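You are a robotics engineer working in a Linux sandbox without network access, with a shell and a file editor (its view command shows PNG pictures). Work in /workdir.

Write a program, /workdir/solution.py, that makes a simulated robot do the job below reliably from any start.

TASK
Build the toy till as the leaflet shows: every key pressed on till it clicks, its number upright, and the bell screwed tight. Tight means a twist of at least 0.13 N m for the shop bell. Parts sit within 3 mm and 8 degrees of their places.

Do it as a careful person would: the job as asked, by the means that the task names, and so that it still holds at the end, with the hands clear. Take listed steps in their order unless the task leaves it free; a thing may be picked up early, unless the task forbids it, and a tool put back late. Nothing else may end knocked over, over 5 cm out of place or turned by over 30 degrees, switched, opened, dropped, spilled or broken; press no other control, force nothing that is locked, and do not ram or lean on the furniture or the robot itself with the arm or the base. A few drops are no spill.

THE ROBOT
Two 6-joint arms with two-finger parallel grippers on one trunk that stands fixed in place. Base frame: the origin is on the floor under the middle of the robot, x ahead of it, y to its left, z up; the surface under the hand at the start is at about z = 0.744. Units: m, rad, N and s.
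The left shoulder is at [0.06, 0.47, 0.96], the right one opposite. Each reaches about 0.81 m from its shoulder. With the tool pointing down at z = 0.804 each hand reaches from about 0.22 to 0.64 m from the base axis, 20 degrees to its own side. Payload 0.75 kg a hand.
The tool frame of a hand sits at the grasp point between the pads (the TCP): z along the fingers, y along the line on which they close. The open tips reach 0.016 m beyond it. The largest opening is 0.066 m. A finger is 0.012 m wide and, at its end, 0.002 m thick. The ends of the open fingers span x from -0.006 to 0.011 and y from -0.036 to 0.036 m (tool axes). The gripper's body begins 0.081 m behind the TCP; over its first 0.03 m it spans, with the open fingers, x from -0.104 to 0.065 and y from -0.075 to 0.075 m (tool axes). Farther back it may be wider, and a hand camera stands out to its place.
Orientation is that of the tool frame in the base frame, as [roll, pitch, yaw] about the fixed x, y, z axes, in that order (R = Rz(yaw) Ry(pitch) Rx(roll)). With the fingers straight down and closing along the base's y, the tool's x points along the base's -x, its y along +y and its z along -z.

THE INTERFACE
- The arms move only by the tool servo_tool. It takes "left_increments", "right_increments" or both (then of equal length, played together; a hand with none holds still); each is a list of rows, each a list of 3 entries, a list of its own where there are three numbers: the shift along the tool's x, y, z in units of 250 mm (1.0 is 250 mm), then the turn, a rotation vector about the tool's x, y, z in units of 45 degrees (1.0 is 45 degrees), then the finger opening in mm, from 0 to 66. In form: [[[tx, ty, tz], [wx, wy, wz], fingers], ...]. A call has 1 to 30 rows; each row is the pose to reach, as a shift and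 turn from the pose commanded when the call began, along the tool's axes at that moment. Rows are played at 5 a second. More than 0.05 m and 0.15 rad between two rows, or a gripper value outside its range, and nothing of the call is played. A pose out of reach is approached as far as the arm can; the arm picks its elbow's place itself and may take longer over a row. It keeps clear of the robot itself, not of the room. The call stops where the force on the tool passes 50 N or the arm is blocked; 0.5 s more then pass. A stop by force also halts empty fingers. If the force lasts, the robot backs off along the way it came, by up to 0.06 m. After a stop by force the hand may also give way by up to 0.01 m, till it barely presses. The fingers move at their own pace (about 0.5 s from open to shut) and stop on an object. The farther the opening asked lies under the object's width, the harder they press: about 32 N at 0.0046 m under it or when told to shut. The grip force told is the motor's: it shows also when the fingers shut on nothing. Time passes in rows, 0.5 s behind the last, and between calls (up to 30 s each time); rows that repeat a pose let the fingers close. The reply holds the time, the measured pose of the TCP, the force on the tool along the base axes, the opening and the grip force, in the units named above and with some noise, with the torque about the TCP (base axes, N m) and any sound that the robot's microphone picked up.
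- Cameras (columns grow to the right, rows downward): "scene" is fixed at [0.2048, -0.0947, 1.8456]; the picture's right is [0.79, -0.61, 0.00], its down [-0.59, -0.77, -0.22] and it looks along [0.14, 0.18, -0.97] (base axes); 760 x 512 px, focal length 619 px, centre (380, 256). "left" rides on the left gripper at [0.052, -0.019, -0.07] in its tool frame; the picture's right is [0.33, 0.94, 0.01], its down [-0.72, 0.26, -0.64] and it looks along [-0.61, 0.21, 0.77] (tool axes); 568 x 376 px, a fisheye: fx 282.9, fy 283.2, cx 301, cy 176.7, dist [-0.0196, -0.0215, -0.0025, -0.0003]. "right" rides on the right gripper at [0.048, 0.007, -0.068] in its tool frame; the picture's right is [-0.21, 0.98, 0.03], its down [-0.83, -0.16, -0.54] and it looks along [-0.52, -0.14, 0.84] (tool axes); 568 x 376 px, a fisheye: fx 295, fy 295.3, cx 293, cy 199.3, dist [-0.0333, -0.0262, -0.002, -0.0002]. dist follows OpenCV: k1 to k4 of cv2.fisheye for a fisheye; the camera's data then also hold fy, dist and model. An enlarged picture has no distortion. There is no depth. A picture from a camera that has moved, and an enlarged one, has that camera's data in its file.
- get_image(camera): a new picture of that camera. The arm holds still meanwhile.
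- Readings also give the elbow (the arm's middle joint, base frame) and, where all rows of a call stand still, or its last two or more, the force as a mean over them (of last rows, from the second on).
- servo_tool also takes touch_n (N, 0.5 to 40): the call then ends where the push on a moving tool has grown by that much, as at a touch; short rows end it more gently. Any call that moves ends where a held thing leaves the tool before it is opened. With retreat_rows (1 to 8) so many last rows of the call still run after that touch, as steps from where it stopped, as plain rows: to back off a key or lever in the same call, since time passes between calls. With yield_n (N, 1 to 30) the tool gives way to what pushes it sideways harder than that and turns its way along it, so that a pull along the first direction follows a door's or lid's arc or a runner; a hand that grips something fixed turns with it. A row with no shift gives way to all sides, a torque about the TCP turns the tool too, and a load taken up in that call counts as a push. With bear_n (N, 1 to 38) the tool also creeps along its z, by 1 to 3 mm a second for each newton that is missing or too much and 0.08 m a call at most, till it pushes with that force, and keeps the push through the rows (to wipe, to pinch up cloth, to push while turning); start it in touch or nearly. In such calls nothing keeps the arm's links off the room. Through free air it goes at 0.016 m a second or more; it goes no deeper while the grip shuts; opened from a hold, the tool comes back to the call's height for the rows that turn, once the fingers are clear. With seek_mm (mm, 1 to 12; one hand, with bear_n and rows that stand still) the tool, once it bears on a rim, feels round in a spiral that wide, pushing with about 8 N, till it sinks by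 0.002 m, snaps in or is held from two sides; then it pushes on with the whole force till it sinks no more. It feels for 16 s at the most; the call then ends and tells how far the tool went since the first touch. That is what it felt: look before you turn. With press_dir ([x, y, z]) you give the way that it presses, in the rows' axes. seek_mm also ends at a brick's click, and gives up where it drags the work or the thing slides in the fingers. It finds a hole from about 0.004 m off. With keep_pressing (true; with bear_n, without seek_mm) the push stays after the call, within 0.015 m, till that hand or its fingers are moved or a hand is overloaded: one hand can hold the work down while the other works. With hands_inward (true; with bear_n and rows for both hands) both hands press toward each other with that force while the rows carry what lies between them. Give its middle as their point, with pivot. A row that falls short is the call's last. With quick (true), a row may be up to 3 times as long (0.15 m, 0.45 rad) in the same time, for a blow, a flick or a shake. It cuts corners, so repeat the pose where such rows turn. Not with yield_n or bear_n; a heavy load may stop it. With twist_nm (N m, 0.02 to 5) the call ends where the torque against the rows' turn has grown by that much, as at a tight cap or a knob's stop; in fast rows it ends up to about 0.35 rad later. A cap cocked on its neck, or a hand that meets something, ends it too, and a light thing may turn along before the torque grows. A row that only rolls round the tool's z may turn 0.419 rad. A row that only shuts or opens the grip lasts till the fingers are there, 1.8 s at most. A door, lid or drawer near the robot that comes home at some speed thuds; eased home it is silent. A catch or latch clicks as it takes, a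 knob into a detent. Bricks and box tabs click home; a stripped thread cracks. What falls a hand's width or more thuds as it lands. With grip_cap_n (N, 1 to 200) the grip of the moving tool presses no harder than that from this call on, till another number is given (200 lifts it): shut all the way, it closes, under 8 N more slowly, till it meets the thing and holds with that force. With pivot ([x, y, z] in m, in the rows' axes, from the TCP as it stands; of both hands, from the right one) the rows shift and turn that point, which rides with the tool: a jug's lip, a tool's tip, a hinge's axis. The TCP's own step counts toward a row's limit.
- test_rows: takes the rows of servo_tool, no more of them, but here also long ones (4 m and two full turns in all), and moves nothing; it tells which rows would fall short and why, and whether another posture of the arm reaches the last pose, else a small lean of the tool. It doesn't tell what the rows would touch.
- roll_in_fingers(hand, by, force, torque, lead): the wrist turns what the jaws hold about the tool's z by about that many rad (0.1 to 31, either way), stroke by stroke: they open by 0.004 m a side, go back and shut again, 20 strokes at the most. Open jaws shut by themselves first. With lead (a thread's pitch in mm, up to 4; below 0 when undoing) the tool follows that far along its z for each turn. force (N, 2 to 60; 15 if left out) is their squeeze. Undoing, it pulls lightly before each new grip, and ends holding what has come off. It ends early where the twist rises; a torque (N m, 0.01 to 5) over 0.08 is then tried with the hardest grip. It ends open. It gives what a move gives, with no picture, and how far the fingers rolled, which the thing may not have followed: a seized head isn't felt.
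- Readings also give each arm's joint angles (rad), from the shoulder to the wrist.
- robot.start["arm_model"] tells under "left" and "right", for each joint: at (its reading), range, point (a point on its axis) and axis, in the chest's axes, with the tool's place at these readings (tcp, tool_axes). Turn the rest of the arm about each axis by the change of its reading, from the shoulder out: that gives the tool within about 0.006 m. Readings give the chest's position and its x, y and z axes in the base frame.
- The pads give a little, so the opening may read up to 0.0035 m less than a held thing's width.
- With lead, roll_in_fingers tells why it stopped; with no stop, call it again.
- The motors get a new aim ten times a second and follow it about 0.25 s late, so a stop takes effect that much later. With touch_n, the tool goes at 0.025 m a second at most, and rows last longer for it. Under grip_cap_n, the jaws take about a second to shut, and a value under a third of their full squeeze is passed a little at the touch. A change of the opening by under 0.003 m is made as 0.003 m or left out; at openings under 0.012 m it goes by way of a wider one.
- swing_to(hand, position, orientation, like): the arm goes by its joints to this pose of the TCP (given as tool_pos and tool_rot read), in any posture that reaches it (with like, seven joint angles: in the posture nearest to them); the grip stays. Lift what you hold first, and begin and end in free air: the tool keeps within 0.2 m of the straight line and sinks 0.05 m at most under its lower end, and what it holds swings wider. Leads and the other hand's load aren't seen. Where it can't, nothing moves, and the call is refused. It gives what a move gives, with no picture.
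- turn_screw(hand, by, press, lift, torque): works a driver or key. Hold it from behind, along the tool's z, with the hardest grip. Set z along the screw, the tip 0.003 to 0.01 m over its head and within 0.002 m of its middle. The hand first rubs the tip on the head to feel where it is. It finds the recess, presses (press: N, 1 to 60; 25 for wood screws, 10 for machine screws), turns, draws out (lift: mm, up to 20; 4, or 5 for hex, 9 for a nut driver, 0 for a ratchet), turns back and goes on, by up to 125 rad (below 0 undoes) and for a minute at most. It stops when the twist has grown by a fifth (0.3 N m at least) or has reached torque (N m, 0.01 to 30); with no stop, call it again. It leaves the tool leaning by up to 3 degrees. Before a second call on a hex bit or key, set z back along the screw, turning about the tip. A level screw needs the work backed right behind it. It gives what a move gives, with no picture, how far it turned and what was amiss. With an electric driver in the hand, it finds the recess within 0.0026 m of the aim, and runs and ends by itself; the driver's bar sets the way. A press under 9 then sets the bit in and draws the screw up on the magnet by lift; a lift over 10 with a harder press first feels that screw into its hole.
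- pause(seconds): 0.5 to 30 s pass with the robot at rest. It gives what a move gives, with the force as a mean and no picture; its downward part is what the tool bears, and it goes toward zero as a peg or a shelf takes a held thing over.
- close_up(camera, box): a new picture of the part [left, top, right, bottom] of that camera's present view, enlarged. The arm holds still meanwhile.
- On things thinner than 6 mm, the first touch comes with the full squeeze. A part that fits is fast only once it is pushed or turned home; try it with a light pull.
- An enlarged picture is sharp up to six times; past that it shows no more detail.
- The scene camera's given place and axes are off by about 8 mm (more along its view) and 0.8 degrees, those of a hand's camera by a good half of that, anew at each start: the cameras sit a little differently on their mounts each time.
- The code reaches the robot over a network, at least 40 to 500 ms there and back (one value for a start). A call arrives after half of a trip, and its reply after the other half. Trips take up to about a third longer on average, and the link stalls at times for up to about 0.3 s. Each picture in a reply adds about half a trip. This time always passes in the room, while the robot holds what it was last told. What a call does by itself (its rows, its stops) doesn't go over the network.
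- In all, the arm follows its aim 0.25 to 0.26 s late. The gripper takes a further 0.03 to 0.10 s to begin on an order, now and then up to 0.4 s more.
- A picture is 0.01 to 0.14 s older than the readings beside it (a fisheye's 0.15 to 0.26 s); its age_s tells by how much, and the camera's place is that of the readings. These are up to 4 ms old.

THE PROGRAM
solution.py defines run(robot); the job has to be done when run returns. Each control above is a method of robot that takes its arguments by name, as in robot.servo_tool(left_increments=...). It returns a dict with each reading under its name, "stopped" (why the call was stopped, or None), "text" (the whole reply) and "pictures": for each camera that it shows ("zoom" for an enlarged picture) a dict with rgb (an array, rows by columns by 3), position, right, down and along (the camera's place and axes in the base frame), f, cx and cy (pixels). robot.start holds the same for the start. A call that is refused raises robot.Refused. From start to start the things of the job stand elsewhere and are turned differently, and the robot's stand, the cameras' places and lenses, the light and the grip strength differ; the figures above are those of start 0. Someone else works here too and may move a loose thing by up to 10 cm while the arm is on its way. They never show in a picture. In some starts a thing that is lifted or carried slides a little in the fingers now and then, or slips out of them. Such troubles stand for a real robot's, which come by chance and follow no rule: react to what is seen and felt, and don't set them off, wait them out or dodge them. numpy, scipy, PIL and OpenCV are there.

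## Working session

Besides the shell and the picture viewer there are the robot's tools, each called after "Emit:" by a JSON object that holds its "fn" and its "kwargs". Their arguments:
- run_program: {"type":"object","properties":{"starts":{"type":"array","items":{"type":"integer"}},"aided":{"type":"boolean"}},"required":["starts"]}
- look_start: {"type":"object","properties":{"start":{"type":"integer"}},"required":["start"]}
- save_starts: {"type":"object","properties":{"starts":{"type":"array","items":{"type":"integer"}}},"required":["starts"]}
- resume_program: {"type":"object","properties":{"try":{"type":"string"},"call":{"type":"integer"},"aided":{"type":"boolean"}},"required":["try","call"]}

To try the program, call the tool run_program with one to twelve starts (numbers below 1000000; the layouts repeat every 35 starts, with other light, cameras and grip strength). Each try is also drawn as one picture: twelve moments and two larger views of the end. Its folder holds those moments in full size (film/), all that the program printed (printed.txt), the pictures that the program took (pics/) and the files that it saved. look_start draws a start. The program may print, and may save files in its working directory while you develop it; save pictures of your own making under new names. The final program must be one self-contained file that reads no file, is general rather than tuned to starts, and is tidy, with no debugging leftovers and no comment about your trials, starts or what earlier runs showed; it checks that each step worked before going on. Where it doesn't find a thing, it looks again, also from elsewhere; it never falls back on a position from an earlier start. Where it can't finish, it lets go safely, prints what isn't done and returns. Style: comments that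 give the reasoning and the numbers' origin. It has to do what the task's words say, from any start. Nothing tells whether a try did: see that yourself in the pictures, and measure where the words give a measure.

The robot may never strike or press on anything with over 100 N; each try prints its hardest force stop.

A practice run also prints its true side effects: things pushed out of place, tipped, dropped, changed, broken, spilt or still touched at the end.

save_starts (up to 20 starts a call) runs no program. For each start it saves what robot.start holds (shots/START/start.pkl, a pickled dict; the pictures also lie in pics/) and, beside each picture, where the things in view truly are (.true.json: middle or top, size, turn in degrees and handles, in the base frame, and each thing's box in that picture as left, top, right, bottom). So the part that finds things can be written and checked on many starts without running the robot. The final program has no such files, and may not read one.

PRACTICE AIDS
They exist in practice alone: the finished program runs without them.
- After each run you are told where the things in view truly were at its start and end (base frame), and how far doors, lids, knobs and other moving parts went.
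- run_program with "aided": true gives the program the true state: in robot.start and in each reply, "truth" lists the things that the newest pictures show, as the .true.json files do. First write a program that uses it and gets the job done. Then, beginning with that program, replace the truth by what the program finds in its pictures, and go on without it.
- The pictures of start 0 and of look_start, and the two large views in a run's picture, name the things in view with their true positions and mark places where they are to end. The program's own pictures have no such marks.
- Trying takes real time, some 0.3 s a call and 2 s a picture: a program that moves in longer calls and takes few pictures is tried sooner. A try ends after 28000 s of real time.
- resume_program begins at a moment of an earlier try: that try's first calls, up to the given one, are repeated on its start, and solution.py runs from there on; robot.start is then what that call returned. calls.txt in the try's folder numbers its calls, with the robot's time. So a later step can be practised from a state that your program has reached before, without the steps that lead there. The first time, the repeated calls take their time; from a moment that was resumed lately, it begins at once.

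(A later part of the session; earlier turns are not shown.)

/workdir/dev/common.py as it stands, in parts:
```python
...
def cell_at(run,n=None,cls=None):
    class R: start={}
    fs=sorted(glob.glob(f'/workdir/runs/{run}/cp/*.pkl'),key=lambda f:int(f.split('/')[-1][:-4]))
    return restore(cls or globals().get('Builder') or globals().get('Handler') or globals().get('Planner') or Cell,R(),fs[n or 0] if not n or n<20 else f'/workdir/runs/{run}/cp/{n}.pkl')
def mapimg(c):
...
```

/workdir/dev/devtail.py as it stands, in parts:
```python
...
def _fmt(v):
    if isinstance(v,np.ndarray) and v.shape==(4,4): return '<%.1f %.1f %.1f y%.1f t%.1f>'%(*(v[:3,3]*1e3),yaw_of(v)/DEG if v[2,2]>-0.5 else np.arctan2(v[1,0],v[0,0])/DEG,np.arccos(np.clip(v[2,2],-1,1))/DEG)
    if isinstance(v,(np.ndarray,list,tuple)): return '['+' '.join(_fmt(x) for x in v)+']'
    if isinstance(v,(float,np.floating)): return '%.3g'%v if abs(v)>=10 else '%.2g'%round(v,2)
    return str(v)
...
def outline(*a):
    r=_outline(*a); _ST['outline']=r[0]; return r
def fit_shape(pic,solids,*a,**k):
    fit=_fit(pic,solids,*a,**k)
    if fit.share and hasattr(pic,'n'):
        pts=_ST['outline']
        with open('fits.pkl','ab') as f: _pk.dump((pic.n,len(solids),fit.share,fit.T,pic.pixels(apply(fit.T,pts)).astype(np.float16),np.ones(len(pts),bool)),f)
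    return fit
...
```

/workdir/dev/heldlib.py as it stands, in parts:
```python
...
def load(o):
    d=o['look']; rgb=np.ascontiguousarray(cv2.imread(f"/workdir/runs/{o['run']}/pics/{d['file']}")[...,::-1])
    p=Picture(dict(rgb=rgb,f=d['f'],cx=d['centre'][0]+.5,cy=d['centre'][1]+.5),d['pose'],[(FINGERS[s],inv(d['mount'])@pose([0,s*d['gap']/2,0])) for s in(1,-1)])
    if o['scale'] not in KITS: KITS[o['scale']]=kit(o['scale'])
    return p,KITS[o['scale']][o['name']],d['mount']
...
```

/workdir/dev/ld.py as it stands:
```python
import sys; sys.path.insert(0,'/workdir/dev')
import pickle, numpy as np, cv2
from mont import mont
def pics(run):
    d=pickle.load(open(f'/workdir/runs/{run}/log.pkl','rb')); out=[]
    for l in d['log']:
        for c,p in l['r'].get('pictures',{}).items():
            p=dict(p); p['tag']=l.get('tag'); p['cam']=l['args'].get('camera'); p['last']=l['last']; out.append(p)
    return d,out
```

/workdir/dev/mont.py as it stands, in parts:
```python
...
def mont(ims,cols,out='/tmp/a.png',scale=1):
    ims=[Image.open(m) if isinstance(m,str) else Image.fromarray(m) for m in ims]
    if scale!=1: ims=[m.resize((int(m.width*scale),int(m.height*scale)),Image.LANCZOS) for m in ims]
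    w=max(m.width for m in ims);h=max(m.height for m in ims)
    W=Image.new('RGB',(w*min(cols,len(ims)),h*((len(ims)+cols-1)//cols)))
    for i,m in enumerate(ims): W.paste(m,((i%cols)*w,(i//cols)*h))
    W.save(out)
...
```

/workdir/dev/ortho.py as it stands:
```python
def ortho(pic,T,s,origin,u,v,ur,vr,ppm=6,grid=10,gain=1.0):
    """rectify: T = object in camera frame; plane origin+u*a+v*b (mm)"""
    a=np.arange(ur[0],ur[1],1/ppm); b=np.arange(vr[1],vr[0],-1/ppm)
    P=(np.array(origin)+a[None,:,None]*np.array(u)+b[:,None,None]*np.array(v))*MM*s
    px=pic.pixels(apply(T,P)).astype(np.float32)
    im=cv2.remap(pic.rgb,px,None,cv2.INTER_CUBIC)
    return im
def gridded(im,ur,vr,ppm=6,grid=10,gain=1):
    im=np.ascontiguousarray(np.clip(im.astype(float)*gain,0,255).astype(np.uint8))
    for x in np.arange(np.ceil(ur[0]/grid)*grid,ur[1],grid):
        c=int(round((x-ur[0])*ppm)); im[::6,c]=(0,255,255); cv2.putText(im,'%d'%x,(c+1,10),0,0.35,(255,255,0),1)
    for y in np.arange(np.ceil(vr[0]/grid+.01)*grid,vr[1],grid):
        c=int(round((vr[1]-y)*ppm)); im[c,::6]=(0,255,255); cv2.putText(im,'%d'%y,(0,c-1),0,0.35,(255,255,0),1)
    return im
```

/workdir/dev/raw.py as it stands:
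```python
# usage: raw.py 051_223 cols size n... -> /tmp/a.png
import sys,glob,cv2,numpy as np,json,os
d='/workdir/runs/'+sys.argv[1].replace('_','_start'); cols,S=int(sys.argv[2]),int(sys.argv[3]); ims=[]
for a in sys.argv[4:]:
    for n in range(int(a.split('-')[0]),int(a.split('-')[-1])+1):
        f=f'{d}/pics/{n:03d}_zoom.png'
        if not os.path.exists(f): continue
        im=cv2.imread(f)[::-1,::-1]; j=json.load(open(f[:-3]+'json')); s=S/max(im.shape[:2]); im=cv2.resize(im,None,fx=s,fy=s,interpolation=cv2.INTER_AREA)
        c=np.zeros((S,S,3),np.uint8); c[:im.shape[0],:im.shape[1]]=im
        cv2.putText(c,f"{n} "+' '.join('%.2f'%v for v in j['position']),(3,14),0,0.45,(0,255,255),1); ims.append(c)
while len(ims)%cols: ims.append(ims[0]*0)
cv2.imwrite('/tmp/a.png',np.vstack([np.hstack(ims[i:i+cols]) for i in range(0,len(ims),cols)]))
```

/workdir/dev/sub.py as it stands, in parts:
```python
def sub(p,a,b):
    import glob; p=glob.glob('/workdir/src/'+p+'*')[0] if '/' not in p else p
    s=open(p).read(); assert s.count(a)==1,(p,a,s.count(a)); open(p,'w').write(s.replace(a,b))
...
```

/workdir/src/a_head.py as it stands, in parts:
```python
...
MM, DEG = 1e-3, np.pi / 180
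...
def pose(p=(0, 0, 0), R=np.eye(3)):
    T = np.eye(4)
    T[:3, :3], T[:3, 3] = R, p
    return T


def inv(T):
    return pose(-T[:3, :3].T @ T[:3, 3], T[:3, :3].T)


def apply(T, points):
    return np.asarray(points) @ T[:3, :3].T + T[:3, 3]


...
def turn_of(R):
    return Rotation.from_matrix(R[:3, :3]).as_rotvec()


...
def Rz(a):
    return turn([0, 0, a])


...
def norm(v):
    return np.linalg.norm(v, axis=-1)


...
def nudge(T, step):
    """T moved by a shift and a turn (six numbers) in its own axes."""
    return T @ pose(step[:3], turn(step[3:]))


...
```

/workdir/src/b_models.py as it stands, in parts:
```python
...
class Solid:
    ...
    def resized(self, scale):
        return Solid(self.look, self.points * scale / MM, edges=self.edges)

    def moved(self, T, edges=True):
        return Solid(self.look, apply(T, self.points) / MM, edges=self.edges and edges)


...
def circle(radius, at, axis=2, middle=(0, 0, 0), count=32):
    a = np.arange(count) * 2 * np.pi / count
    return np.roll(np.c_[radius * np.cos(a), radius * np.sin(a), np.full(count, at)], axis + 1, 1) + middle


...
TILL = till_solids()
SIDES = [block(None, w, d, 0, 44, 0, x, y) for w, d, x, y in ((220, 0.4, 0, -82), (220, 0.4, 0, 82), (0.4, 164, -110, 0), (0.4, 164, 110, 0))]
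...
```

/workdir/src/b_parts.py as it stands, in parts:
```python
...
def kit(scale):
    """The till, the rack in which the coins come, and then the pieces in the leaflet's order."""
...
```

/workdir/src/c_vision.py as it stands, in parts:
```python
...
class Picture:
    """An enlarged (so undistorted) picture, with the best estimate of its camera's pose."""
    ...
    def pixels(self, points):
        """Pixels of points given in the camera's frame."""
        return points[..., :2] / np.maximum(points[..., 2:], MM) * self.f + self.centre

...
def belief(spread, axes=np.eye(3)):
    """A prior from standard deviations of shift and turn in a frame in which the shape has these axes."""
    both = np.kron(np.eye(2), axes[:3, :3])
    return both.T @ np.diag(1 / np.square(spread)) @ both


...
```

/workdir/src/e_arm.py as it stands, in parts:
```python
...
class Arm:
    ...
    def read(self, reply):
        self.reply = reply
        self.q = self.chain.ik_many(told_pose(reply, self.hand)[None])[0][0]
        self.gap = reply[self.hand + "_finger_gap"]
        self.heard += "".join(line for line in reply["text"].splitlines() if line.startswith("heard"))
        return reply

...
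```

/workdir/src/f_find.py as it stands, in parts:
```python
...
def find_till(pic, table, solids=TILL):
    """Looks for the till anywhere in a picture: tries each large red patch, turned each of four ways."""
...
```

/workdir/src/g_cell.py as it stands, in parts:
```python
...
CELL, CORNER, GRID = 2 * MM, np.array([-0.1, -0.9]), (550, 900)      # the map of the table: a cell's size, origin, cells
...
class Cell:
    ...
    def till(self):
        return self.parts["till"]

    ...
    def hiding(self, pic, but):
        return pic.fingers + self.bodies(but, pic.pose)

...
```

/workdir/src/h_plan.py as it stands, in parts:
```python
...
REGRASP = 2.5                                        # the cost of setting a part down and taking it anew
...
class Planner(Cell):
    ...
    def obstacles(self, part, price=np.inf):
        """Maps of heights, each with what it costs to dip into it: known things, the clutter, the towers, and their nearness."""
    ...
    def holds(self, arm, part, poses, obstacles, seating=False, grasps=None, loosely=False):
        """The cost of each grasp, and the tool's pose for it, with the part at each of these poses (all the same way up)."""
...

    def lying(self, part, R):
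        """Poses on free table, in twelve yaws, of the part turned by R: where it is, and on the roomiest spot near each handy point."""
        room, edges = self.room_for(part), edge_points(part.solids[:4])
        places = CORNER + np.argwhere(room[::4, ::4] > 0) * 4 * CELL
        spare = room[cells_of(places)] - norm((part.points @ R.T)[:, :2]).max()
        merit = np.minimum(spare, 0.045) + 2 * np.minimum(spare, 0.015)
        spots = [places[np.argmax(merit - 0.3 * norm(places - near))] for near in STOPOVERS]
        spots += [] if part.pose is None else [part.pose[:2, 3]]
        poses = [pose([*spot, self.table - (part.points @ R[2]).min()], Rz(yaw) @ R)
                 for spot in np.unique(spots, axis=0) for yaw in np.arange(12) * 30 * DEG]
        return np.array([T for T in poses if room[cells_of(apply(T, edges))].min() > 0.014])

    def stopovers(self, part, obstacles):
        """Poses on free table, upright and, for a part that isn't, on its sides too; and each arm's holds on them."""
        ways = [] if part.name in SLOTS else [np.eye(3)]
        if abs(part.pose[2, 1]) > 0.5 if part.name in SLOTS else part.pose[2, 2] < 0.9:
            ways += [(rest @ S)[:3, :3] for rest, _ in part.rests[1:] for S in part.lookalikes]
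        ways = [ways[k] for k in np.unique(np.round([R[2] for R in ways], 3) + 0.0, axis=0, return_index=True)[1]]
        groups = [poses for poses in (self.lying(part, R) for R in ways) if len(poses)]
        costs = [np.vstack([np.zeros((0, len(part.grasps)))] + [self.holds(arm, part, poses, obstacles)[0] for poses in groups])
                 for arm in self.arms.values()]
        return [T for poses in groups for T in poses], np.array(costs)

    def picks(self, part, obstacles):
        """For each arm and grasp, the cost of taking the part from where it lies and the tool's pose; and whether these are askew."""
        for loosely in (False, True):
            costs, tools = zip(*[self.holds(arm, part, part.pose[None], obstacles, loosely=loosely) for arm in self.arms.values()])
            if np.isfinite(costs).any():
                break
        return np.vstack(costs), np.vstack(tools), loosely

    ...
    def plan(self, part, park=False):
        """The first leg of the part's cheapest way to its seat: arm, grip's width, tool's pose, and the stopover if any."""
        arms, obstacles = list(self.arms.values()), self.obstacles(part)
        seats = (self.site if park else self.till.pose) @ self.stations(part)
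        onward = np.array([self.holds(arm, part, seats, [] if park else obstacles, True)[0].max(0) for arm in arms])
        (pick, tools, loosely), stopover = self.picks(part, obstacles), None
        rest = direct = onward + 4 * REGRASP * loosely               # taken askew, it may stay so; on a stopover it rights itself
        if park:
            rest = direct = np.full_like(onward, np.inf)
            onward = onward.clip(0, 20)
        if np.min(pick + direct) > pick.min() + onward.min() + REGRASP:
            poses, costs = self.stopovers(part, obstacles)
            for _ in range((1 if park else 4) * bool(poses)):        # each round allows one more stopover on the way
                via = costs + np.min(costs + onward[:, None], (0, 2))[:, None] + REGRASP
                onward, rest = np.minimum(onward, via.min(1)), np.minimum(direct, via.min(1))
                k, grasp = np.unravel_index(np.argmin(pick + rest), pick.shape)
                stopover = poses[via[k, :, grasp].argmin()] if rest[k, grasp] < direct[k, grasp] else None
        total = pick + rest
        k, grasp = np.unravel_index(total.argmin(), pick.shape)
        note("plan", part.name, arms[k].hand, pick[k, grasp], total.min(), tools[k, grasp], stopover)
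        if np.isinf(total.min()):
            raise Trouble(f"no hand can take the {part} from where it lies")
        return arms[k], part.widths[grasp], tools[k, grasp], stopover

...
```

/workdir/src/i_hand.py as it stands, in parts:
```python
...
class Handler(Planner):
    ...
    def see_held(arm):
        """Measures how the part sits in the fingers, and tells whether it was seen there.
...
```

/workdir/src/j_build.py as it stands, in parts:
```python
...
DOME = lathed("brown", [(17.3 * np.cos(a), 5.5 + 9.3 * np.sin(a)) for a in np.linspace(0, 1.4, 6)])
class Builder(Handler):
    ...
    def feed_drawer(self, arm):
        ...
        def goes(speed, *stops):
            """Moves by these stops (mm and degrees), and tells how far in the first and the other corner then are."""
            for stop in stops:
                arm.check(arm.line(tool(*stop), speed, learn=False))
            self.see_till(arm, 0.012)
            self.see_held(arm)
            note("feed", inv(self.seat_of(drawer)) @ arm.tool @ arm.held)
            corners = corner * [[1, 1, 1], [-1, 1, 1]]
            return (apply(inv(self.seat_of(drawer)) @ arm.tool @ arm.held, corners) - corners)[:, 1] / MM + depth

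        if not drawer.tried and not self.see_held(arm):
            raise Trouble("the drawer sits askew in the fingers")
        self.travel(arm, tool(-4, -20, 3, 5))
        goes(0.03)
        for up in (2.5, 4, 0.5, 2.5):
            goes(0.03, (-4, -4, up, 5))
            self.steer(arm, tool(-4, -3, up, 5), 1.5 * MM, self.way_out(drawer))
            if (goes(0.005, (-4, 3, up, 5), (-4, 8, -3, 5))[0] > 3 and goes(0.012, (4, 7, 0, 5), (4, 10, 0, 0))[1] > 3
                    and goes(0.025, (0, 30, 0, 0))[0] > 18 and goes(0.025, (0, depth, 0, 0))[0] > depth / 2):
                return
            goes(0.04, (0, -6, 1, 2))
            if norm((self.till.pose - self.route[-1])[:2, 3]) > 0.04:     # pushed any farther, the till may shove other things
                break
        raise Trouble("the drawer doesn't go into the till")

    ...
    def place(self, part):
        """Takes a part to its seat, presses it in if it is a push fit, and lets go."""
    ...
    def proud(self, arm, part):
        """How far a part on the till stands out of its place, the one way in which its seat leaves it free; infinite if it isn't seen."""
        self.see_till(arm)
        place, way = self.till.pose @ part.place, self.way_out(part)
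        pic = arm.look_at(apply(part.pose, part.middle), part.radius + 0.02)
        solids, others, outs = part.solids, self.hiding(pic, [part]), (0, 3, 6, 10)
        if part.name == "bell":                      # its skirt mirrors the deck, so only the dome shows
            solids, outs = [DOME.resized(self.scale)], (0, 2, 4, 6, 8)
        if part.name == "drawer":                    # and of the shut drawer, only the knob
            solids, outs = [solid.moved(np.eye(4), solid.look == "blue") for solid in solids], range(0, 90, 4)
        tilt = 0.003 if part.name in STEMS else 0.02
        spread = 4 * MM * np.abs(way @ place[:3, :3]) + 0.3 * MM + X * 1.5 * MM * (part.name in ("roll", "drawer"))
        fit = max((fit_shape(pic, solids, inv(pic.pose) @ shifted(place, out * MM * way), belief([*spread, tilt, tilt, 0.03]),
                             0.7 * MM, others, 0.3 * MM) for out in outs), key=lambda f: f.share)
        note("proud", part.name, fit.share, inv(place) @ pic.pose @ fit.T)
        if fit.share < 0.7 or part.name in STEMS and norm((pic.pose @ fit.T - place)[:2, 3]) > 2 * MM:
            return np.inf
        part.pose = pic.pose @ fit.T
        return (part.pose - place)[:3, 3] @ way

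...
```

```bash
cd /workdir && cat src/e_arm.py
```

```text
# ---------------------------------------------------------------- moving an arm

OPEN = 66 * MM
REST = np.array([0, -0.35, 1.95, 0, 1.35, 0])        # folded up over its own side, clear of the other arm
STIFFNESS = np.array([43, 265, 227, 78, 37, 20])     # of the joints, in N m per rad
DOWN = np.diag([-1.0, 1, -1])        # fingers down, camera on the robot's side


class Arm:
    """Drives one arm in joint space. q is where the motors are; adding the offsets gives the true angles."""

    def __init__(self, robot, hand):
        self.robot, self.hand, self.chain = robot, hand, Chain(robot.start, hand)
        self.heard, self.other = "", None            # the sounds of its calls; the other arm
        self.read(robot.start)
        self.aim, self.aim_known, self.opening = self.q.copy(), False, OPEN
        self.part = self.held = None                 # what it holds, and that part's pose in the tool's frame
        self.span, self.origin = 0.0, None           # the fingers' gap when they took it, and where it lay
        self.load = 0.0                              # the weight borne, in N
        # A joint rests short of its aim by sag * lever + friction * direction + drift (rad); all are learnt on the way.
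        self.habit = np.array([[0, 5, 0], [42, 12, 0], [38, 6.5, 0], [0, 2.7, 0], [0, 2.2, 0], [0, 3.5, 0]]) * 1e-3
        self.doubt = np.array([np.diag([s, f, 0]) for s, f in zip([0, 12, 12, 10, 10, 0], [2, 4, 3, 1.5, 1.5, 2])]) ** 2 * 1e-6

    def read(self, reply):
        self.reply = reply
        self.q = self.chain.ik_many(told_pose(reply, self.hand)[None])[0][0]
        self.gap = reply[self.hand + "_finger_gap"]
        self.heard += "".join(line for line in reply["text"].splitlines() if line.startswith("heard"))
        return reply

    @property
    def angles(self):
        return self.q + self.chain.offsets

    @property
    def tool(self):
        return self.chain.fk(self.angles)

    @property
    def holding(self):
        return self.part is not None and self.gap > self.span / 2

    def hull(self, opening):
        """Points on the fingers, the gripper and its camera, in the tool's frame."""
        finger = FINGER_POINTS + [0, opening / 2, 0]
        return np.vstack([finger, finger * [1, -1, 1], GRIPPER_POINTS, CAMERA_POINTS + self.chain.mount[:3, 3]])

    def near(self, T):
        """Joint angles for the pose; where it is out of reach, for one drawn back toward the rest pose."""
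        step = step_to(T, self.chain.fk(np.r_[self.chain.ik_many(T[None])[0][0, 0], REST[1:]])) * [1, 1, 1, 0, 0, 0]
        angles, ok = self.chain.ik_many(np.array([nudge(T, step * s) for s in np.linspace(0, 0.5, 26)]), -4 * MM)
        return angles[ok.argmax()].clip(LOW - 0.02, HIGH + 0.02)

    def strain(self, poses, spare):
        """How ill each tool pose suits the arm: 0 is easy; infinite where it, or 4 cm over it, is out of reach."""
        q, ok = self.chain.ik_many(poses, spare)
        above = poses.copy()
        above[:, 2, 3] += 0.04
        ok &= self.chain.ik_many(above, spare - 2 * MM)[1]
        straightness = (0.48 / np.maximum(q[:, 2] - self.chain.crank, 0.1)) ** 4          # a stretched arm aims badly
        return np.where(ok, np.sum(((2 * q - LOW - HIGH) / (HIGH - LOW)) ** 6, 1) * 0.5 + 0.02 * q[:, 5] ** 2 + straightness, np.inf)

    def levers(self, q):
        """How fast the arm's weight, taken to sit in the wrist, rises with each joint (m per rad)."""
        return self.chain.jacobian(q, apply(self.chain.fk(q), [0, 0, -0.13]))[2]

    def lead(self, q, direction):
        lead = self.habit[:, 0] * self.levers(q) + self.habit[:, 1] * direction + self.habit[:, 2]
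        return lead + self.load * self.chain.jacobian(q)[2] / STIFFNESS if self.load else lead

    def beyond(self, force):
        """How far past their angles the soft joints must be aimed for the fingertips to press with this force."""
        return self.chain.jacobian(self.angles, apply(self.tool, FINGERTIP))[:3].T @ force / STIFFNESS

    def learn(self, direction):
        """One step of a Kalman filter for each joint that has moved freely in a known direction."""
        features = np.c_[self.levers(self.q), direction, np.ones(6)]
        fading = np.array([1, 1, 0.85])
        for j in np.flatnonzero(np.abs(direction) > 0.99):
            self.habit[j] *= fading
            self.doubt[j] = self.doubt[j] * np.outer(fading, fading) + np.diag([0.0003, 0.0002, 0.0016]) ** 2
            gain = self.doubt[j] @ features[j]
            gain /= features[j] @ gain + 0.003 ** 2
            self.habit[j] += gain * np.clip(self.aim[j] - self.q[j] - self.habit[j] @ features[j], -0.012, 0.012)
            self.doubt[j] -= np.outer(gain, features[j] @ self.doubt[j])

    def rows(self, aims):
        back = inv(self.chain.fk(self.aim))
        steps = [back @ self.chain.fk(aim) for aim in aims]
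        return [[list(D[:3, 3] / 0.25), list(turn_of(D) / (45 * DEG)), float(self.opening / MM)] for D in steps]

    def play(self, aims, **options):
        """Sends joint aims as rows, in calls that turn less than half a turn. Tells why it stopped, if it did."""
        pairs, aims = zip([self.aim, *aims], aims), []
        for a, b in pairs:                           # a row may go 0.05 m and 0.15 rad, a quick one three times as far
            step = step_to(self.chain.fk(a), self.chain.fk(b)) / (3 if options.get("quick") else 1)
            aims += list(np.linspace(a, b, 2 + int(max(norm(step[:3]) / 0.045, norm(step[3:]) / 0.14)))[1:])
        while aims:
            turned = np.cumsum(np.abs(np.diff([self.aim] + aims[:30], axis=0)).sum(1))
            count = max(1, np.searchsorted(turned, 3.0))
            part, aims = aims[:count], aims[count:]
            reply = self.read(self.robot.servo_tool(**{self.hand + "_increments": self.rows(part)}, **options))
            self.aim = np.array(part[-1])
            self.aim_known &= "out of reach" not in reply["text"]
            if reply["stopped"]:
                self.lose_aim()
                return reply["stopped"]
        return None

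    def lose_aim(self):
        """After a stop the robot has changed both arms' aims by itself; the next swing sets one anew."""
        for arm in (self, self.other):
            arm.aim, arm.aim_known = arm.q + arm.lead(arm.q, 0), False

    def check(self, stopped):
        if stopped:
            raise Trouble(f"the {self.hand} arm was stopped: {stopped}")

    def swing(self, angles):
        q = angles - self.chain.offsets
        aim = q + self.lead(q, np.clip((q - self.q) / 0.005, -1, 1))
        T = self.chain.fk(aim)
        try:
            reply = self.read(self.robot.swing_to(
                hand=self.hand, position=list(T[:3, 3]), like=list(np.insert(aim * self.chain.sign, 2, 0)),
                orientation=list(Rotation.from_matrix(T[:3, :3]).as_euler("xyz"))))
        except self.robot.Refused:
            self.check(self.follow([[angles]], 0.1))
            return
        self.aim, self.aim_known = aim, True
        if reply["stopped"]:
            self.lose_aim()

    def paced(self, qs, speed):
        """Motor angles, row by row, along a path: at up to speed m/s, easing in and out, and resting at its end."""
        tools = [self.chain.fk(q) for q in qs]
        steps = np.array([step_to(A, B) for A, B in zip(tools, tools[1:])])
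        turned = np.maximum(norm(steps[:, 3:]), np.abs(np.diff(qs, axis=0)).max(1))
        way = np.r_[0, np.cumsum(np.maximum(norm(steps[:, :3]), 0.18 * turned) + 1e-9)]
        count = int(np.ceil(way[-1] / (0.2 * speed))) + 2
        pace = np.minimum(1, np.minimum(np.arange(1, count + 1) / 2, (np.arange(count, 0, -1) - 0.5) / 3))
        marks = way[-1] * np.r_[np.cumsum(pace) / pace.sum(), 1]
        return np.array([np.interp(marks, way, column) for column in qs.T]).T

    def follow(self, legs, speed=0.3, learn=True, push=None, **options):
        """Goes along legs, each a list of true joint angles, leading sag and friction.

        With push, a force in N, the fingertips then press with that force for a moment and ease off again.
        """
        aims, first, last, direction = [], self.q, self.q, np.zeros(6)
        for leg in legs:
            first, qs = last, np.vstack([last, leg - self.chain.offsets])
            if leg is legs[-1] or np.ptp(qs, axis=0).max() > 0.005:
                for q in self.paced(qs, speed):
                    direction, last = np.clip(direction + (q - last) / 0.002, -1, 1), q
                    aims.append(q + self.lead(q, direction))
        if push is not None:
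            aims += [aims[-1] + self.beyond(push) * share for share in (0.35, 0.7, 1, 1, 0.4, 0, 0)]
        stopped = self.play(aims, quick=speed > 0.1, **options)
        if learn and push is None and not stopped and self.aim_known and not self.load:
            self.learn(direction * (np.abs(last - first) > 0.015))
        return stopped

    def line(self, T, speed=0.1, **options):
        """Takes the tool straight to the true pose T."""
        step = step_to(self.tool, T)
        shares = np.linspace(0, 1, 2 + int(norm(step[:3]) / 0.01))[1:]
        angles, ok = self.chain.ik_many(np.array([nudge(self.tool, step * s) for s in shares]), -4 * MM)
        if not ok.all():
            raise Trouble(f"the {self.hand} hand can't reach that far")
        return self.follow([angles], speed, **options)

    def rise(self, by, speed=0.08):
        """Draws the tool straight up, as far as the arm's reach allows."""
        self.check(self.follow([[self.near(raised(self.tool, dz)) for dz in np.linspace(0, by, 6)[1:]]], speed))

    def trim(self, T):
        """One small move of those joints that are off the true pose T; the others rest in the middle of their friction."""
        miss = self.chain.ik_many(T[None])[0][0] - self.angles
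        if np.abs(miss).max() > 0.5:
            raise Trouble(f"the {self.hand} hand is far from where it should be")
        effect = np.abs(miss) * np.maximum(norm(self.chain.jacobian(self.q)[:3].T), 0.05)
        direction = np.sign(miss) * (effect > 0.4 * MM)
        aim = self.q + miss * np.abs(direction) + self.lead(self.q, direction)
        self.check(self.play([self.aim + (aim - self.aim) * s for s in (0.65, 1, 1)]))
        self.learn(direction)

    def grip(self, opening, rows=1, **options):
        self.opening = float(np.clip(opening, 0, OPEN))
        return self.play([self.aim] * rows, **options)

    def fingers(self):
        """The fingers as bodies in the camera's frame."""
        return [(FINGERS[side], inv(self.chain.mount) @ pose([0, side * self.gap / 2, 0])) for side in (1, -1)]

    def look(self, points):
        """An enlarged picture that holds these points of the room, as far as the camera sees them."""
        lens, size = self.chain.lens, np.array(self.chain.frame_size)
        seen = apply(inv(self.tool @ self.chain.mount), points)
        angle = np.minimum(np.arctan2(norm(seen[:, :2]), seen[:, 2]), 52 * DEG)
        bent = angle * (1 + angle[:, None] ** [2, 4, 6, 8] @ lens["dist"])
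        px = unit(seen[:, :2] + 1e-9) * bent[:, None] * lens["f"] + [lens["cx"], lens["cy"]]
        low, high = np.clip(px.min(0), 0, size - 60), np.clip(px.max(0), 60, size)
        box = [int(v) for v in (*low, *np.maximum(high, low + 60))]
        data = self.robot.close_up(camera=self.hand, box=box)["pictures"]["zoom"]
        self.q = self.chain.ik_many((told_camera(data) @ inv(self.chain.told_mount))[None])[0][0]
        return Picture(data, self.tool @ self.chain.mount, self.fingers())

    def look_at(self, point, radius):
        camera = self.tool @ self.chain.mount
        across = np.linalg.svd([point - camera[:3, 3]])[2][1:]
        return self.look(point + circle(radius, 0, count=12)[:, :2] @ across)
```

```bash
cd /workdir && cat >> dev/common.py <<'E'
def rawpic(run,n):
    j=json.load(open(f'/workdir/runs/{run}/pics/{n:03d}_zoom.json')); j['rgb']=np.ascontiguousarray(cv2.imread(f'/workdir/runs/{run}/pics/{n:03d}_zoom.png')[...,::-1])
    R=np.c_[j['right'],j['down'],j['along']]; u,s,v=np.linalg.svd(R)
    return Picture(j,pose(j['position'],u@v))
E
python3 dev/raw.py 059_294 3 500 410 435 438 450 453 456
```

```text
(no output)
```

View /tmp/a.png

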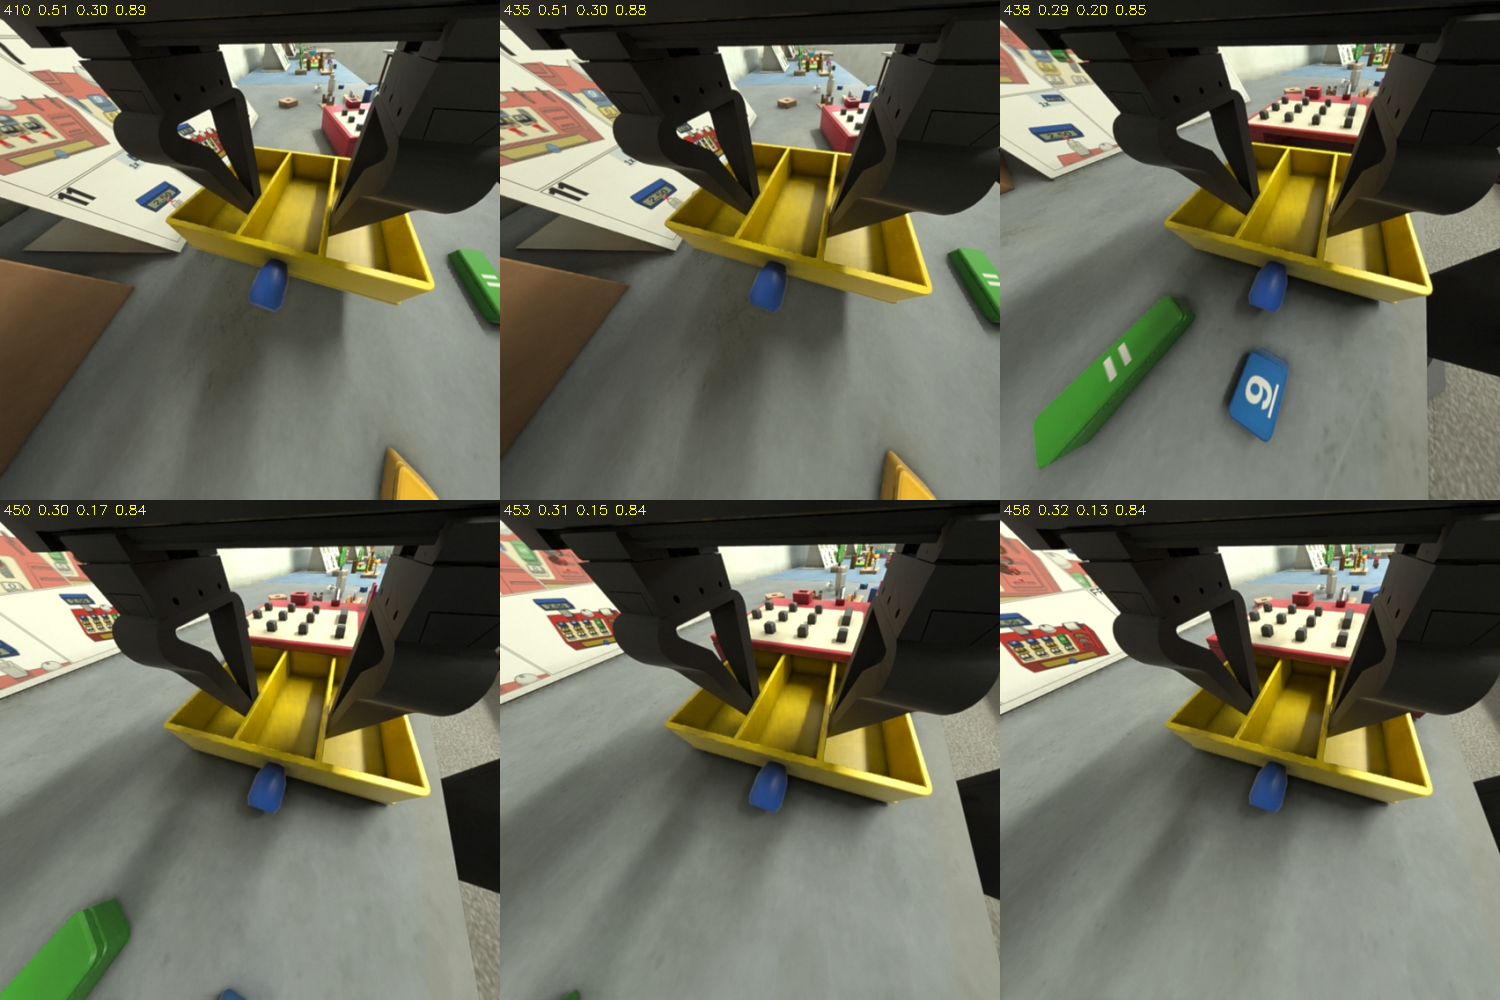

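```bash
cd /workdir && cat > /tmp/t2.py <<'E'
exec(open('/workdir/dev/common.py').read())
run='059_start294'
p=rawpic(run,424); f=find_till(p,0.741); T0=p.pose@f.T; print(_fmt(T0))
p=rawpic(run,486); f=find_till(p,0.741); T1=p.pose@f.T; print(_fmt(T1))
parts=kit(1.0); dr=parts['drawer']; out=[]
rng=np.random.default_rng(0)
def best(p,solids,G,oth=(),n=14,sd=0.012):
    F=[]
    for k in range(n):
        g=nudge(G,np.r_[rng.normal(0,sd,3),rng.normal(0,0.03,3)])
        for reach,slack in((0.02,2*MM),(0.008,MM),(0.003,0.4*MM)):
            f=fit_shape(p,solids,g,belief([0.02]*3+[0.07,0.07,0.1]),reach,oth,slack); g=f.T
        F.append(f)
    return max(F,key=lambda f:f.share)
H=None
for a,b,T,o in((437,438,T0,133),(441,442,T0,117),(445,446,T0,106),(449,450,T0,104),(452,453,T0,84),(455,456,T1,84)):
    p=rawpic(run,a); f=best(p,TILL+SIDES[:1],inv(p.pose)@T); Tt=p.pose@f.T
    q=rawpic(run,b); place=Tt@dr.place
    g=best(q,dr.solids,inv(q.pose)@place@pose([0,-o*MM,0]) if H is None else H,n=14 if H is None else 3,sd=0.012 if H is None else 0.002); H=g.T
    R=inv(place)@q.pose@g.T
    print(a,round(f.share,2),round(g.share,2),_fmt(Tt),_fmt(R),_fmt(turn_of(R)/DEG))
    im=p.rgb.copy()
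    for S,TT,c in((TILL,f.T,(0,0,255)),(dr.solids,inv(p.pose)@q.pose@g.T,(0,255,0))):
        for u in p.pixels(apply(TT,outline(p,(S,TT),(),5)[0])): cv2.circle(im,(int(u[0]*8),int(u[1]*8)),8,c,-1,cv2.LINE_AA,3)
    out.append(im[::-1,::-1])
mont(out,3,scale=0.7)
E
OMP_NUM_THREADS=1 python3 /tmp/t2.py
```

```text
<378.2 -18.4 727.6 y-163.6 t0.7>
<378.7 -46.2 727.9 y-171.4 t1.0>
437 0.63 0.72 <385.0 -23.2 729.1 y-163.7 t0.6> <2.8 -142.3 5.0 y4.7 t1.3> [-1.3 -0.16 4.7]
441 0.62 0.72 <384.4 -23.5 729.2 y-163.6 t0.5> <1.9 -124.8 2.2 y5.1 t0.4> [-0.38 0.11 5.1]
445 0.54 0.69 <383.9 -23.8 729.6 y-163.7 t0.5> <1.2 -113.1 0.3 y5.0 t0.5> [0.47 0.17 5]
449 0.57 0.35 <382.4 -26.2 730.1 y-164.3 t0.6> <1.6 -102.2 3.3 y1.8 t7.8> [7.7 1 1.8]
452 0.55 0.67 <382.5 -34.4 730.4 y-167.3 t0.9> <3.5 -95.4 0.0 y3.4 t0.6> [0.03 -0.6 3.4]
455 0.56 0.6 <382.8 -52.9 731.4 y-171.3 t1.2> <1.6 -86.6 -2.8 y4.5 t1.8> [-0.74 1.6 4.5]
```

View /tmp/a.png

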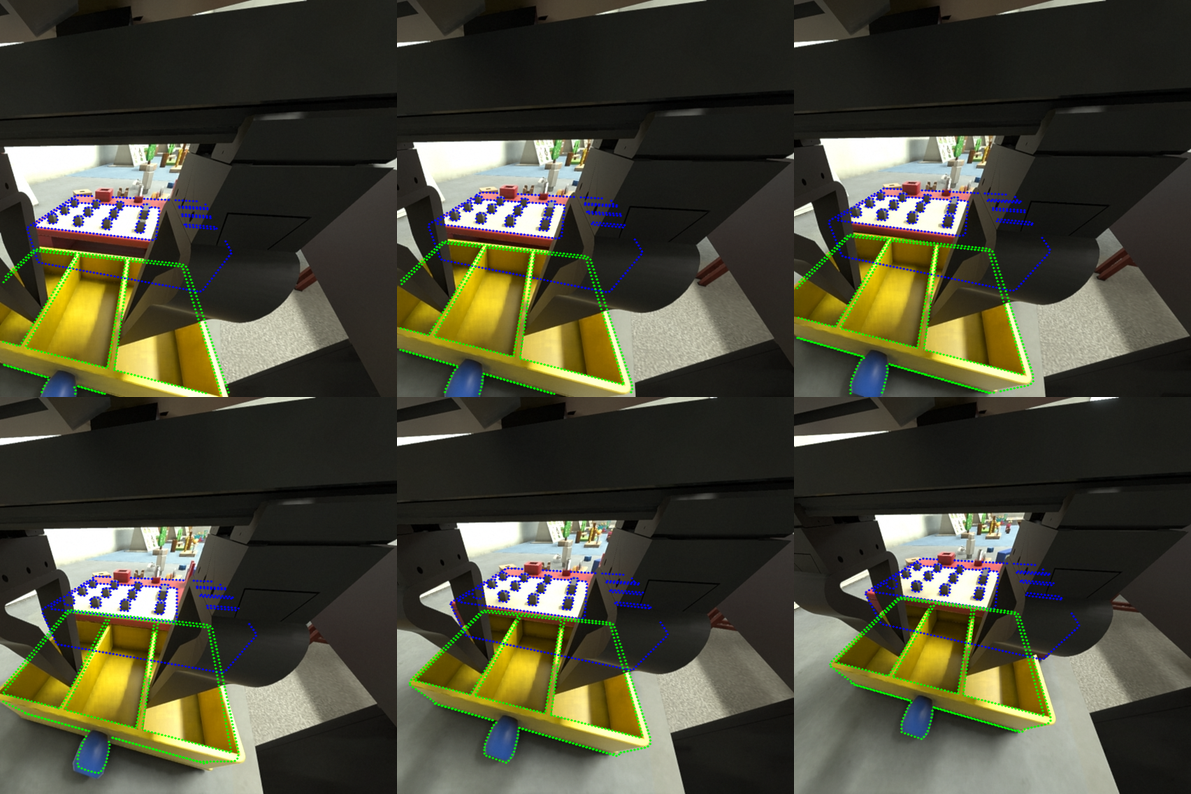

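```bash
cd /workdir && cat dev/sub.py && cat > /tmp/e1.py <<'E'
exec(open('/workdir/dev/sub.py').read())
sub('j_build','''        if not drawer.tried and not self.see_held(arm):
''','''        def shoved():
            return norm((self.till.pose - self.route[-1])[:2, 3]) > 0.04          # pushed any farther, the till may shove other things

        def slides(inward=10, up=0):
            """Pushes on by stages. A drawer that sticks turns the till and wedges itself; so it is eased back and straightened."""
            for _ in range(5):
                aim = min(inward + 22, depth)
                inward = goes(0.025, (0, aim, up, 0)).mean()
                if inward > depth - 6:
                    return True
                if inward < aim - 6:
                    up = 1.2 - up
                    goes(0.02, (0, inward - 4, up, 0))
                if inward < 14 or shoved():
                    break
            return False

        if not drawer.tried and not self.see_held(arm):
''')
sub('j_build','''            if (goes(0.005, (-4, 3, up, 5), (-4, 8, -3, 5))[0] > 3 and goes(0.012, (4, 7, 0, 5), (4, 10, 0, 0))[1] > 3
                    and goes(0.025, (0, 30, 0, 0))[0] > 18 and goes(0.025, (0, depth, 0, 0))[0] > depth / 2):
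                return
            goes(0.04, (0, -6, 1, 2))
            if norm((self.till.pose - self.route[-1])[:2, 3]) > 0.04:     # pushed any farther, the till may shove other things
                break
''','''            if goes(0.005, (-4, 3, up, 5), (-4, 8, -3, 5))[0] > 3 and goes(0.012, (4, 7, 0, 5), (4, 10, 0, 0))[1] > 3 and slides():
                return
            goes(0.04, (0, -6, 1, 2))
            if shoved():
                break
''')
sub('j_build','''        solids, others, outs = part.solids, self.hiding(pic, [part]), (0, 3, 6, 10)
        if part.name == "bell":                      # its skirt mirrors the deck, so only the dome shows
            solids, outs = [DOME.resized(self.scale)], (0, 2, 4, 6, 8)
        if part.name == "drawer":                    # and of the shut drawer, only the knob
            solids, outs = [solid.moved(np.eye(4), solid.look == "blue") for solid in solids], range(0, 90, 4)
''','''        others, guesses = self.hiding(pic, [part]), [(part.solids, out) for out in (0, 3, 6, 10)]
        if part.name == "bell":                      # its skirt mirrors the deck, so only the dome shows
            guesses = [([DOME.resized(self.scale)], out) for out in (0, 2, 4, 6, 8)]
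        if part.name == "drawer":                    # and of a drawer that is nearly shut, only the knob
            knob = [solid.moved(np.eye(4), solid.look == "blue") for solid in part.solids]
            guesses = [(knob, out) for out in range(0, 80, 4)] + [(part.solids, out) for out in range(40, 104, 4)]
''')
sub('j_build','''0.7 * MM, others, 0.3 * MM) for out in outs), key''','''0.7 * MM, others, 0.3 * MM) for solids, out in guesses), key''')

sub('h_plan','''    def lying(self, part, R):
        """Poses on free table, in twelve yaws, of the part turned by R: where it is, and on the roomiest spot near each handy point."""
''','''    def lying(self, part, R, anywhere=False):
        """Poses on free table, in twelve yaws, of the part turned by R.

        They are where it is and on the roomiest spot near each handy point; with anywhere, also all over the table.
        """
''')
sub('h_plan','''        spots += [] if part.pose is None else [part.pose[:2, 3]]
''','''        spots += [] if part.pose is None else [part.pose[:2, 3]]
        spots += list(filter(in_reach, CORNER + np.argwhere(room[::16, ::16] > 0.03) * 16 * CELL)) if anywhere else []
''')
sub('h_plan','''    def stopovers(self, part, obstacles):''','''    def stopovers(self, part, obstacles, anywhere):''')
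sub('h_plan','''(self.lying(part, R) for R in ways)''','''(self.lying(part, R, anywhere) for R in ways)''')
sub('h_plan','''        if np.min(pick + direct) > pick.min() + onward.min() + REGRASP:
            poses, costs = self.stopovers(part, obstacles)
            for _ in range((1 if park else 4) * bool(poses)):        # each round allows one more stopover on the way
                via = costs + np.min(costs + onward[:, None], (0, 2))[:, None] + REGRASP
                onward, rest = np.minimum(onward, via.min(1)), np.minimum(direct, via.min(1))
                k, grasp = np.unravel_index(np.argmin(pick + rest), pick.shape)
                stopover = poses[via[k, :, grasp].argmin()] if rest[k, grasp] < direct[k, grasp] else None
''','''        for anywhere, gain in ((False, REGRASP), (True, 6 * REGRASP)):           # the long search only where much is to be gained
            if np.min(pick + rest) > pick.min() + onward.min() + gain:
                poses, costs = self.stopovers(part, obstacles, anywhere)
                ahead = onward
                for _ in range((1 if park else 4) * bool(poses)):    # each round allows one more stopover on the way
                    via = costs + np.min(costs + ahead[:, None], (0, 2))[:, None] + REGRASP
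                    ahead, rest = np.minimum(ahead, via.min(1)), np.minimum(direct, via.min(1))
                    k, grasp = np.unravel_index(np.argmin(pick + rest), pick.shape)
                    stopover = poses[via[k, :, grasp].argmin()] if rest[k, grasp] < direct[k, grasp] else None
''')
E
python3 /tmp/e1.py; grep -n "plan drawer" runs/054_start239/notes.txt runs/040_start134/notes.txt; grep CHECKP runs/054_start239/notes.txt | head -5; df -h /workdir | tail -1
cat runs/05[0-7]_*/notes.txt | awk '$3=="plan"{d=$7-$6; if(d>12) print $4,$5,$6,$7}' | sort | uniq -c | sort -k5 -n | tail -30
```

```text
def sub(p,a,b):
    import glob; p=glob.glob('/workdir/src/'+p+'*')[0] if '/' not in p else p
    s=open(p).read(); assert s.count(a)==1,(p,a,s.count(a)); open(p,'w').write(s.replace(a,b))
def subdef(p,name,new):
    """replaces a def (function or method) by new text"""
    import glob,re; p=glob.glob('/workdir/src/'+p+'*')[0]; L=open(p).read().split('\n')
    i=[k for k,l in enumerate(L) if re.match(r'\s*def '+name+r'\(',l)]; assert len(i)==1,(name,i); i=i[0]
    ind=len(L[i])-len(L[i].lstrip()); j=i+1
    while j<len(L) and (not L[j].strip() or len(L[j])-len(L[j].lstrip())>ind): j+=1
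    while not L[j-1].strip(): j-=1
    L[i:j]=new.strip('\n').split('\n') if new else []
    if not new: del L[i]
    open(p,'w').write('\n'.join(L))
runs/054_start239/notes.txt:226:#215 209s plan drawer left 0.86 4.9 <505.2 -1.4 770.1 y101.5 t150.0> <548.0 292.0 733.5 y0.0 t0.0>
runs/054_start239/notes.txt:314:#380 472s plan drawer left 0.23 0.97 <547.9 270.7 767.0 y-89.6 t180.0> None
runs/040_start134/notes.txt:162:#192 220s plan drawer left 1 4.8 <503.1 2.7 766.8 y-78.6 t150.0> <484.0 316.0 733.6 y-60.0 t0.0>
runs/040_start134/notes.txt:256:#360 499s plan drawer left 0.04 0.77 <467.0 305.8 767.0 y-150.4 t180.0> None
#179 152s CHECKPOINT surveyed
#365 439s CHECKPOINT parked
#380 472s CHECKPOINT before drawer
#390 487s CHECKPOINT held drawer
#428 536s CHECKPOINT before bell
/dev/vda        252G   22G   60G  27% /
```

```bash
cd /workdir && cat > /tmp/e1.py <<'E'
exec(open('/workdir/dev/sub.py').read())
sub('h_plan','''        spots += list(filter(in_reach, CORNER + np.argwhere(room[::16, ::16] > 0.03) * 16 * CELL)) if anywhere else []
''','''        for near in np.mgrid[0.25:0.7:0.1, -0.6:0.65:0.1].reshape(2, -1).T if anywhere else ():
            spots.append(places[np.argmin(norm(places - near) + (spare < 0.02 - 0.3 * part.radius))])      # room for some yaws at least
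''')
sub('h_plan','''        groups = [poses for poses in (self.lying(part, R, anywhere) for R in ways) if len(poses)]
''','''        groups = [poses[k:k + 120] for poses in (self.lying(part, R, anywhere) for R in ways) for k in range(0, len(poses), 120)]
''')
E
python3 /tmp/e1.py; cat > /tmp/t3.py <<'E'
exec(open('/workdir/dev/common.py').read())
def note(*a): print(*[_fmt(v) for v in a])
c=cell_at('054_start239',380)
print(_fmt(c.till.pose))
d=c.parts['drawer']
for xy,yaw in(((0.746,-0.59),-60),((0.62,-0.2),0),((0.65,-0.65),90)):
    d.pose=pose([*xy,c.table],Rz(yaw*DEG)); t=time.time()
    try: c.plan(d)
    except Trouble as e: print(e)
    print(time.time()-t)
import resource; print(resource.getrusage(0).ru_maxrss/1024)
cv2.imwrite('/tmp/a.png',mapimg(c))
E
OMP_NUM_THREADS=1 python3 /tmp/t3.py
```

```text
<401.4 -60.4 735.0 y-165.4 t0.2>
plan drawer left inf inf <0.0 0.0 0.0 y0.0 t90.0> <540.0 292.0 733.5 y180.0 t0.0>
no hand can take the drawer from where it lies
0.836965799331665
plan drawer left inf inf <0.0 0.0 0.0 y0.0 t90.0> <540.0 292.0 733.5 y180.0 t0.0>
no hand can take the drawer from where it lies
0.6797609329223633
plan drawer left inf inf <0.0 0.0 0.0 y0.0 t90.0> <540.0 292.0 733.5 y180.0 t0.0>
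no hand can take the drawer from where it lies
0.6888546943664551
323.54296875
```

View /tmp/a.png

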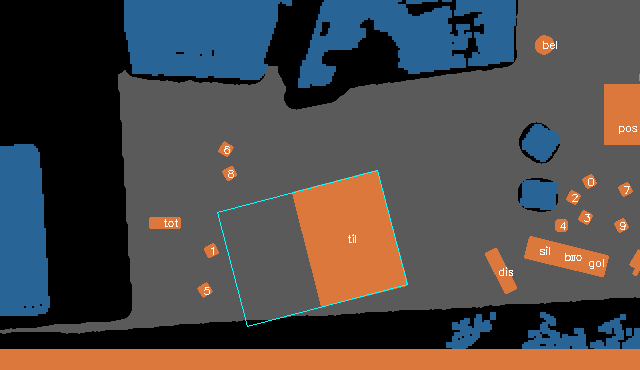

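```bash
cd /workdir && cat > /tmp/t3.py <<'E'
exec(open('/workdir/dev/common.py').read())
def note(*a): print(*[_fmt(v) for v in a])
c=cell_at('054_start239',380)
d=c.parts['drawer']
d.pose=pose([0.746,-0.59,c.table],Rz(-60*DEG))
ob=c.obstacles(d); pk=c.picks(d,ob); note(pk[0].min(1),pk[2])
for any_ in (False,True):
    t=time.time(); poses,costs=c.stopovers(d,ob,any_); print(len(poses),time.time()-t)
    P=np.array(poses); m=costs.min(2)
    for s in np.unique(P[:,:2,3],axis=0):
        k=np.all(P[:,:2,3]==s,1)
        if abs(s[1])<0.2: note(s*1e3,k.sum(),m[0,k].min(),m[1,k].min(),m[:,k].sum(0).min())
for x,y in itertools.product((0.3,0.38,0.46,0.54,0.58,0.62),(0,0.04,0.08,0.12)):
    P=np.array([pose([x,y,c.table],Rz(a*30*DEG)) for a in range(12)])
    m=np.array([c.holds(a,d,P,[])[0].min(1) for a in c.arms.values()]); print(_fmt([x,y,m.sum(0).min()]),end=' ')
E
OMP_NUM_THREADS=1 python3 /tmp/t3.py
```

```text
[inf 0.74] False
58 0.4155914783477783
82 0.5009992122650146
[628 -172] 1 inf 0.3 inf
[0.3 0 0.09] [0.3 0.04 0.11] [0.3 0.08 0.15] [0.3 0.12 0.23] [0.38 0 0.13] [0.38 0.04 0.15] [0.38 0.08 0.22] [0.38 0.12 0.37] [0.46 0 0.27] [0.46 0.04 0.33] [0.46 0.08 0.48] [0.46 0.12 0.76] [0.54 0 0.8] [0.54 0.04 0.91] [0.54 0.08 1.1] [0.54 0.12 1.5] [0.58 0 1.6] [0.58 0.04 1.5] [0.58 0.08 1.7] [0.58 0.12 2.2] [0.62 0 2.5] [0.62 0.04 2.3] [0.62 0.08 2.6] [0.62 0.12 inf] 
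```

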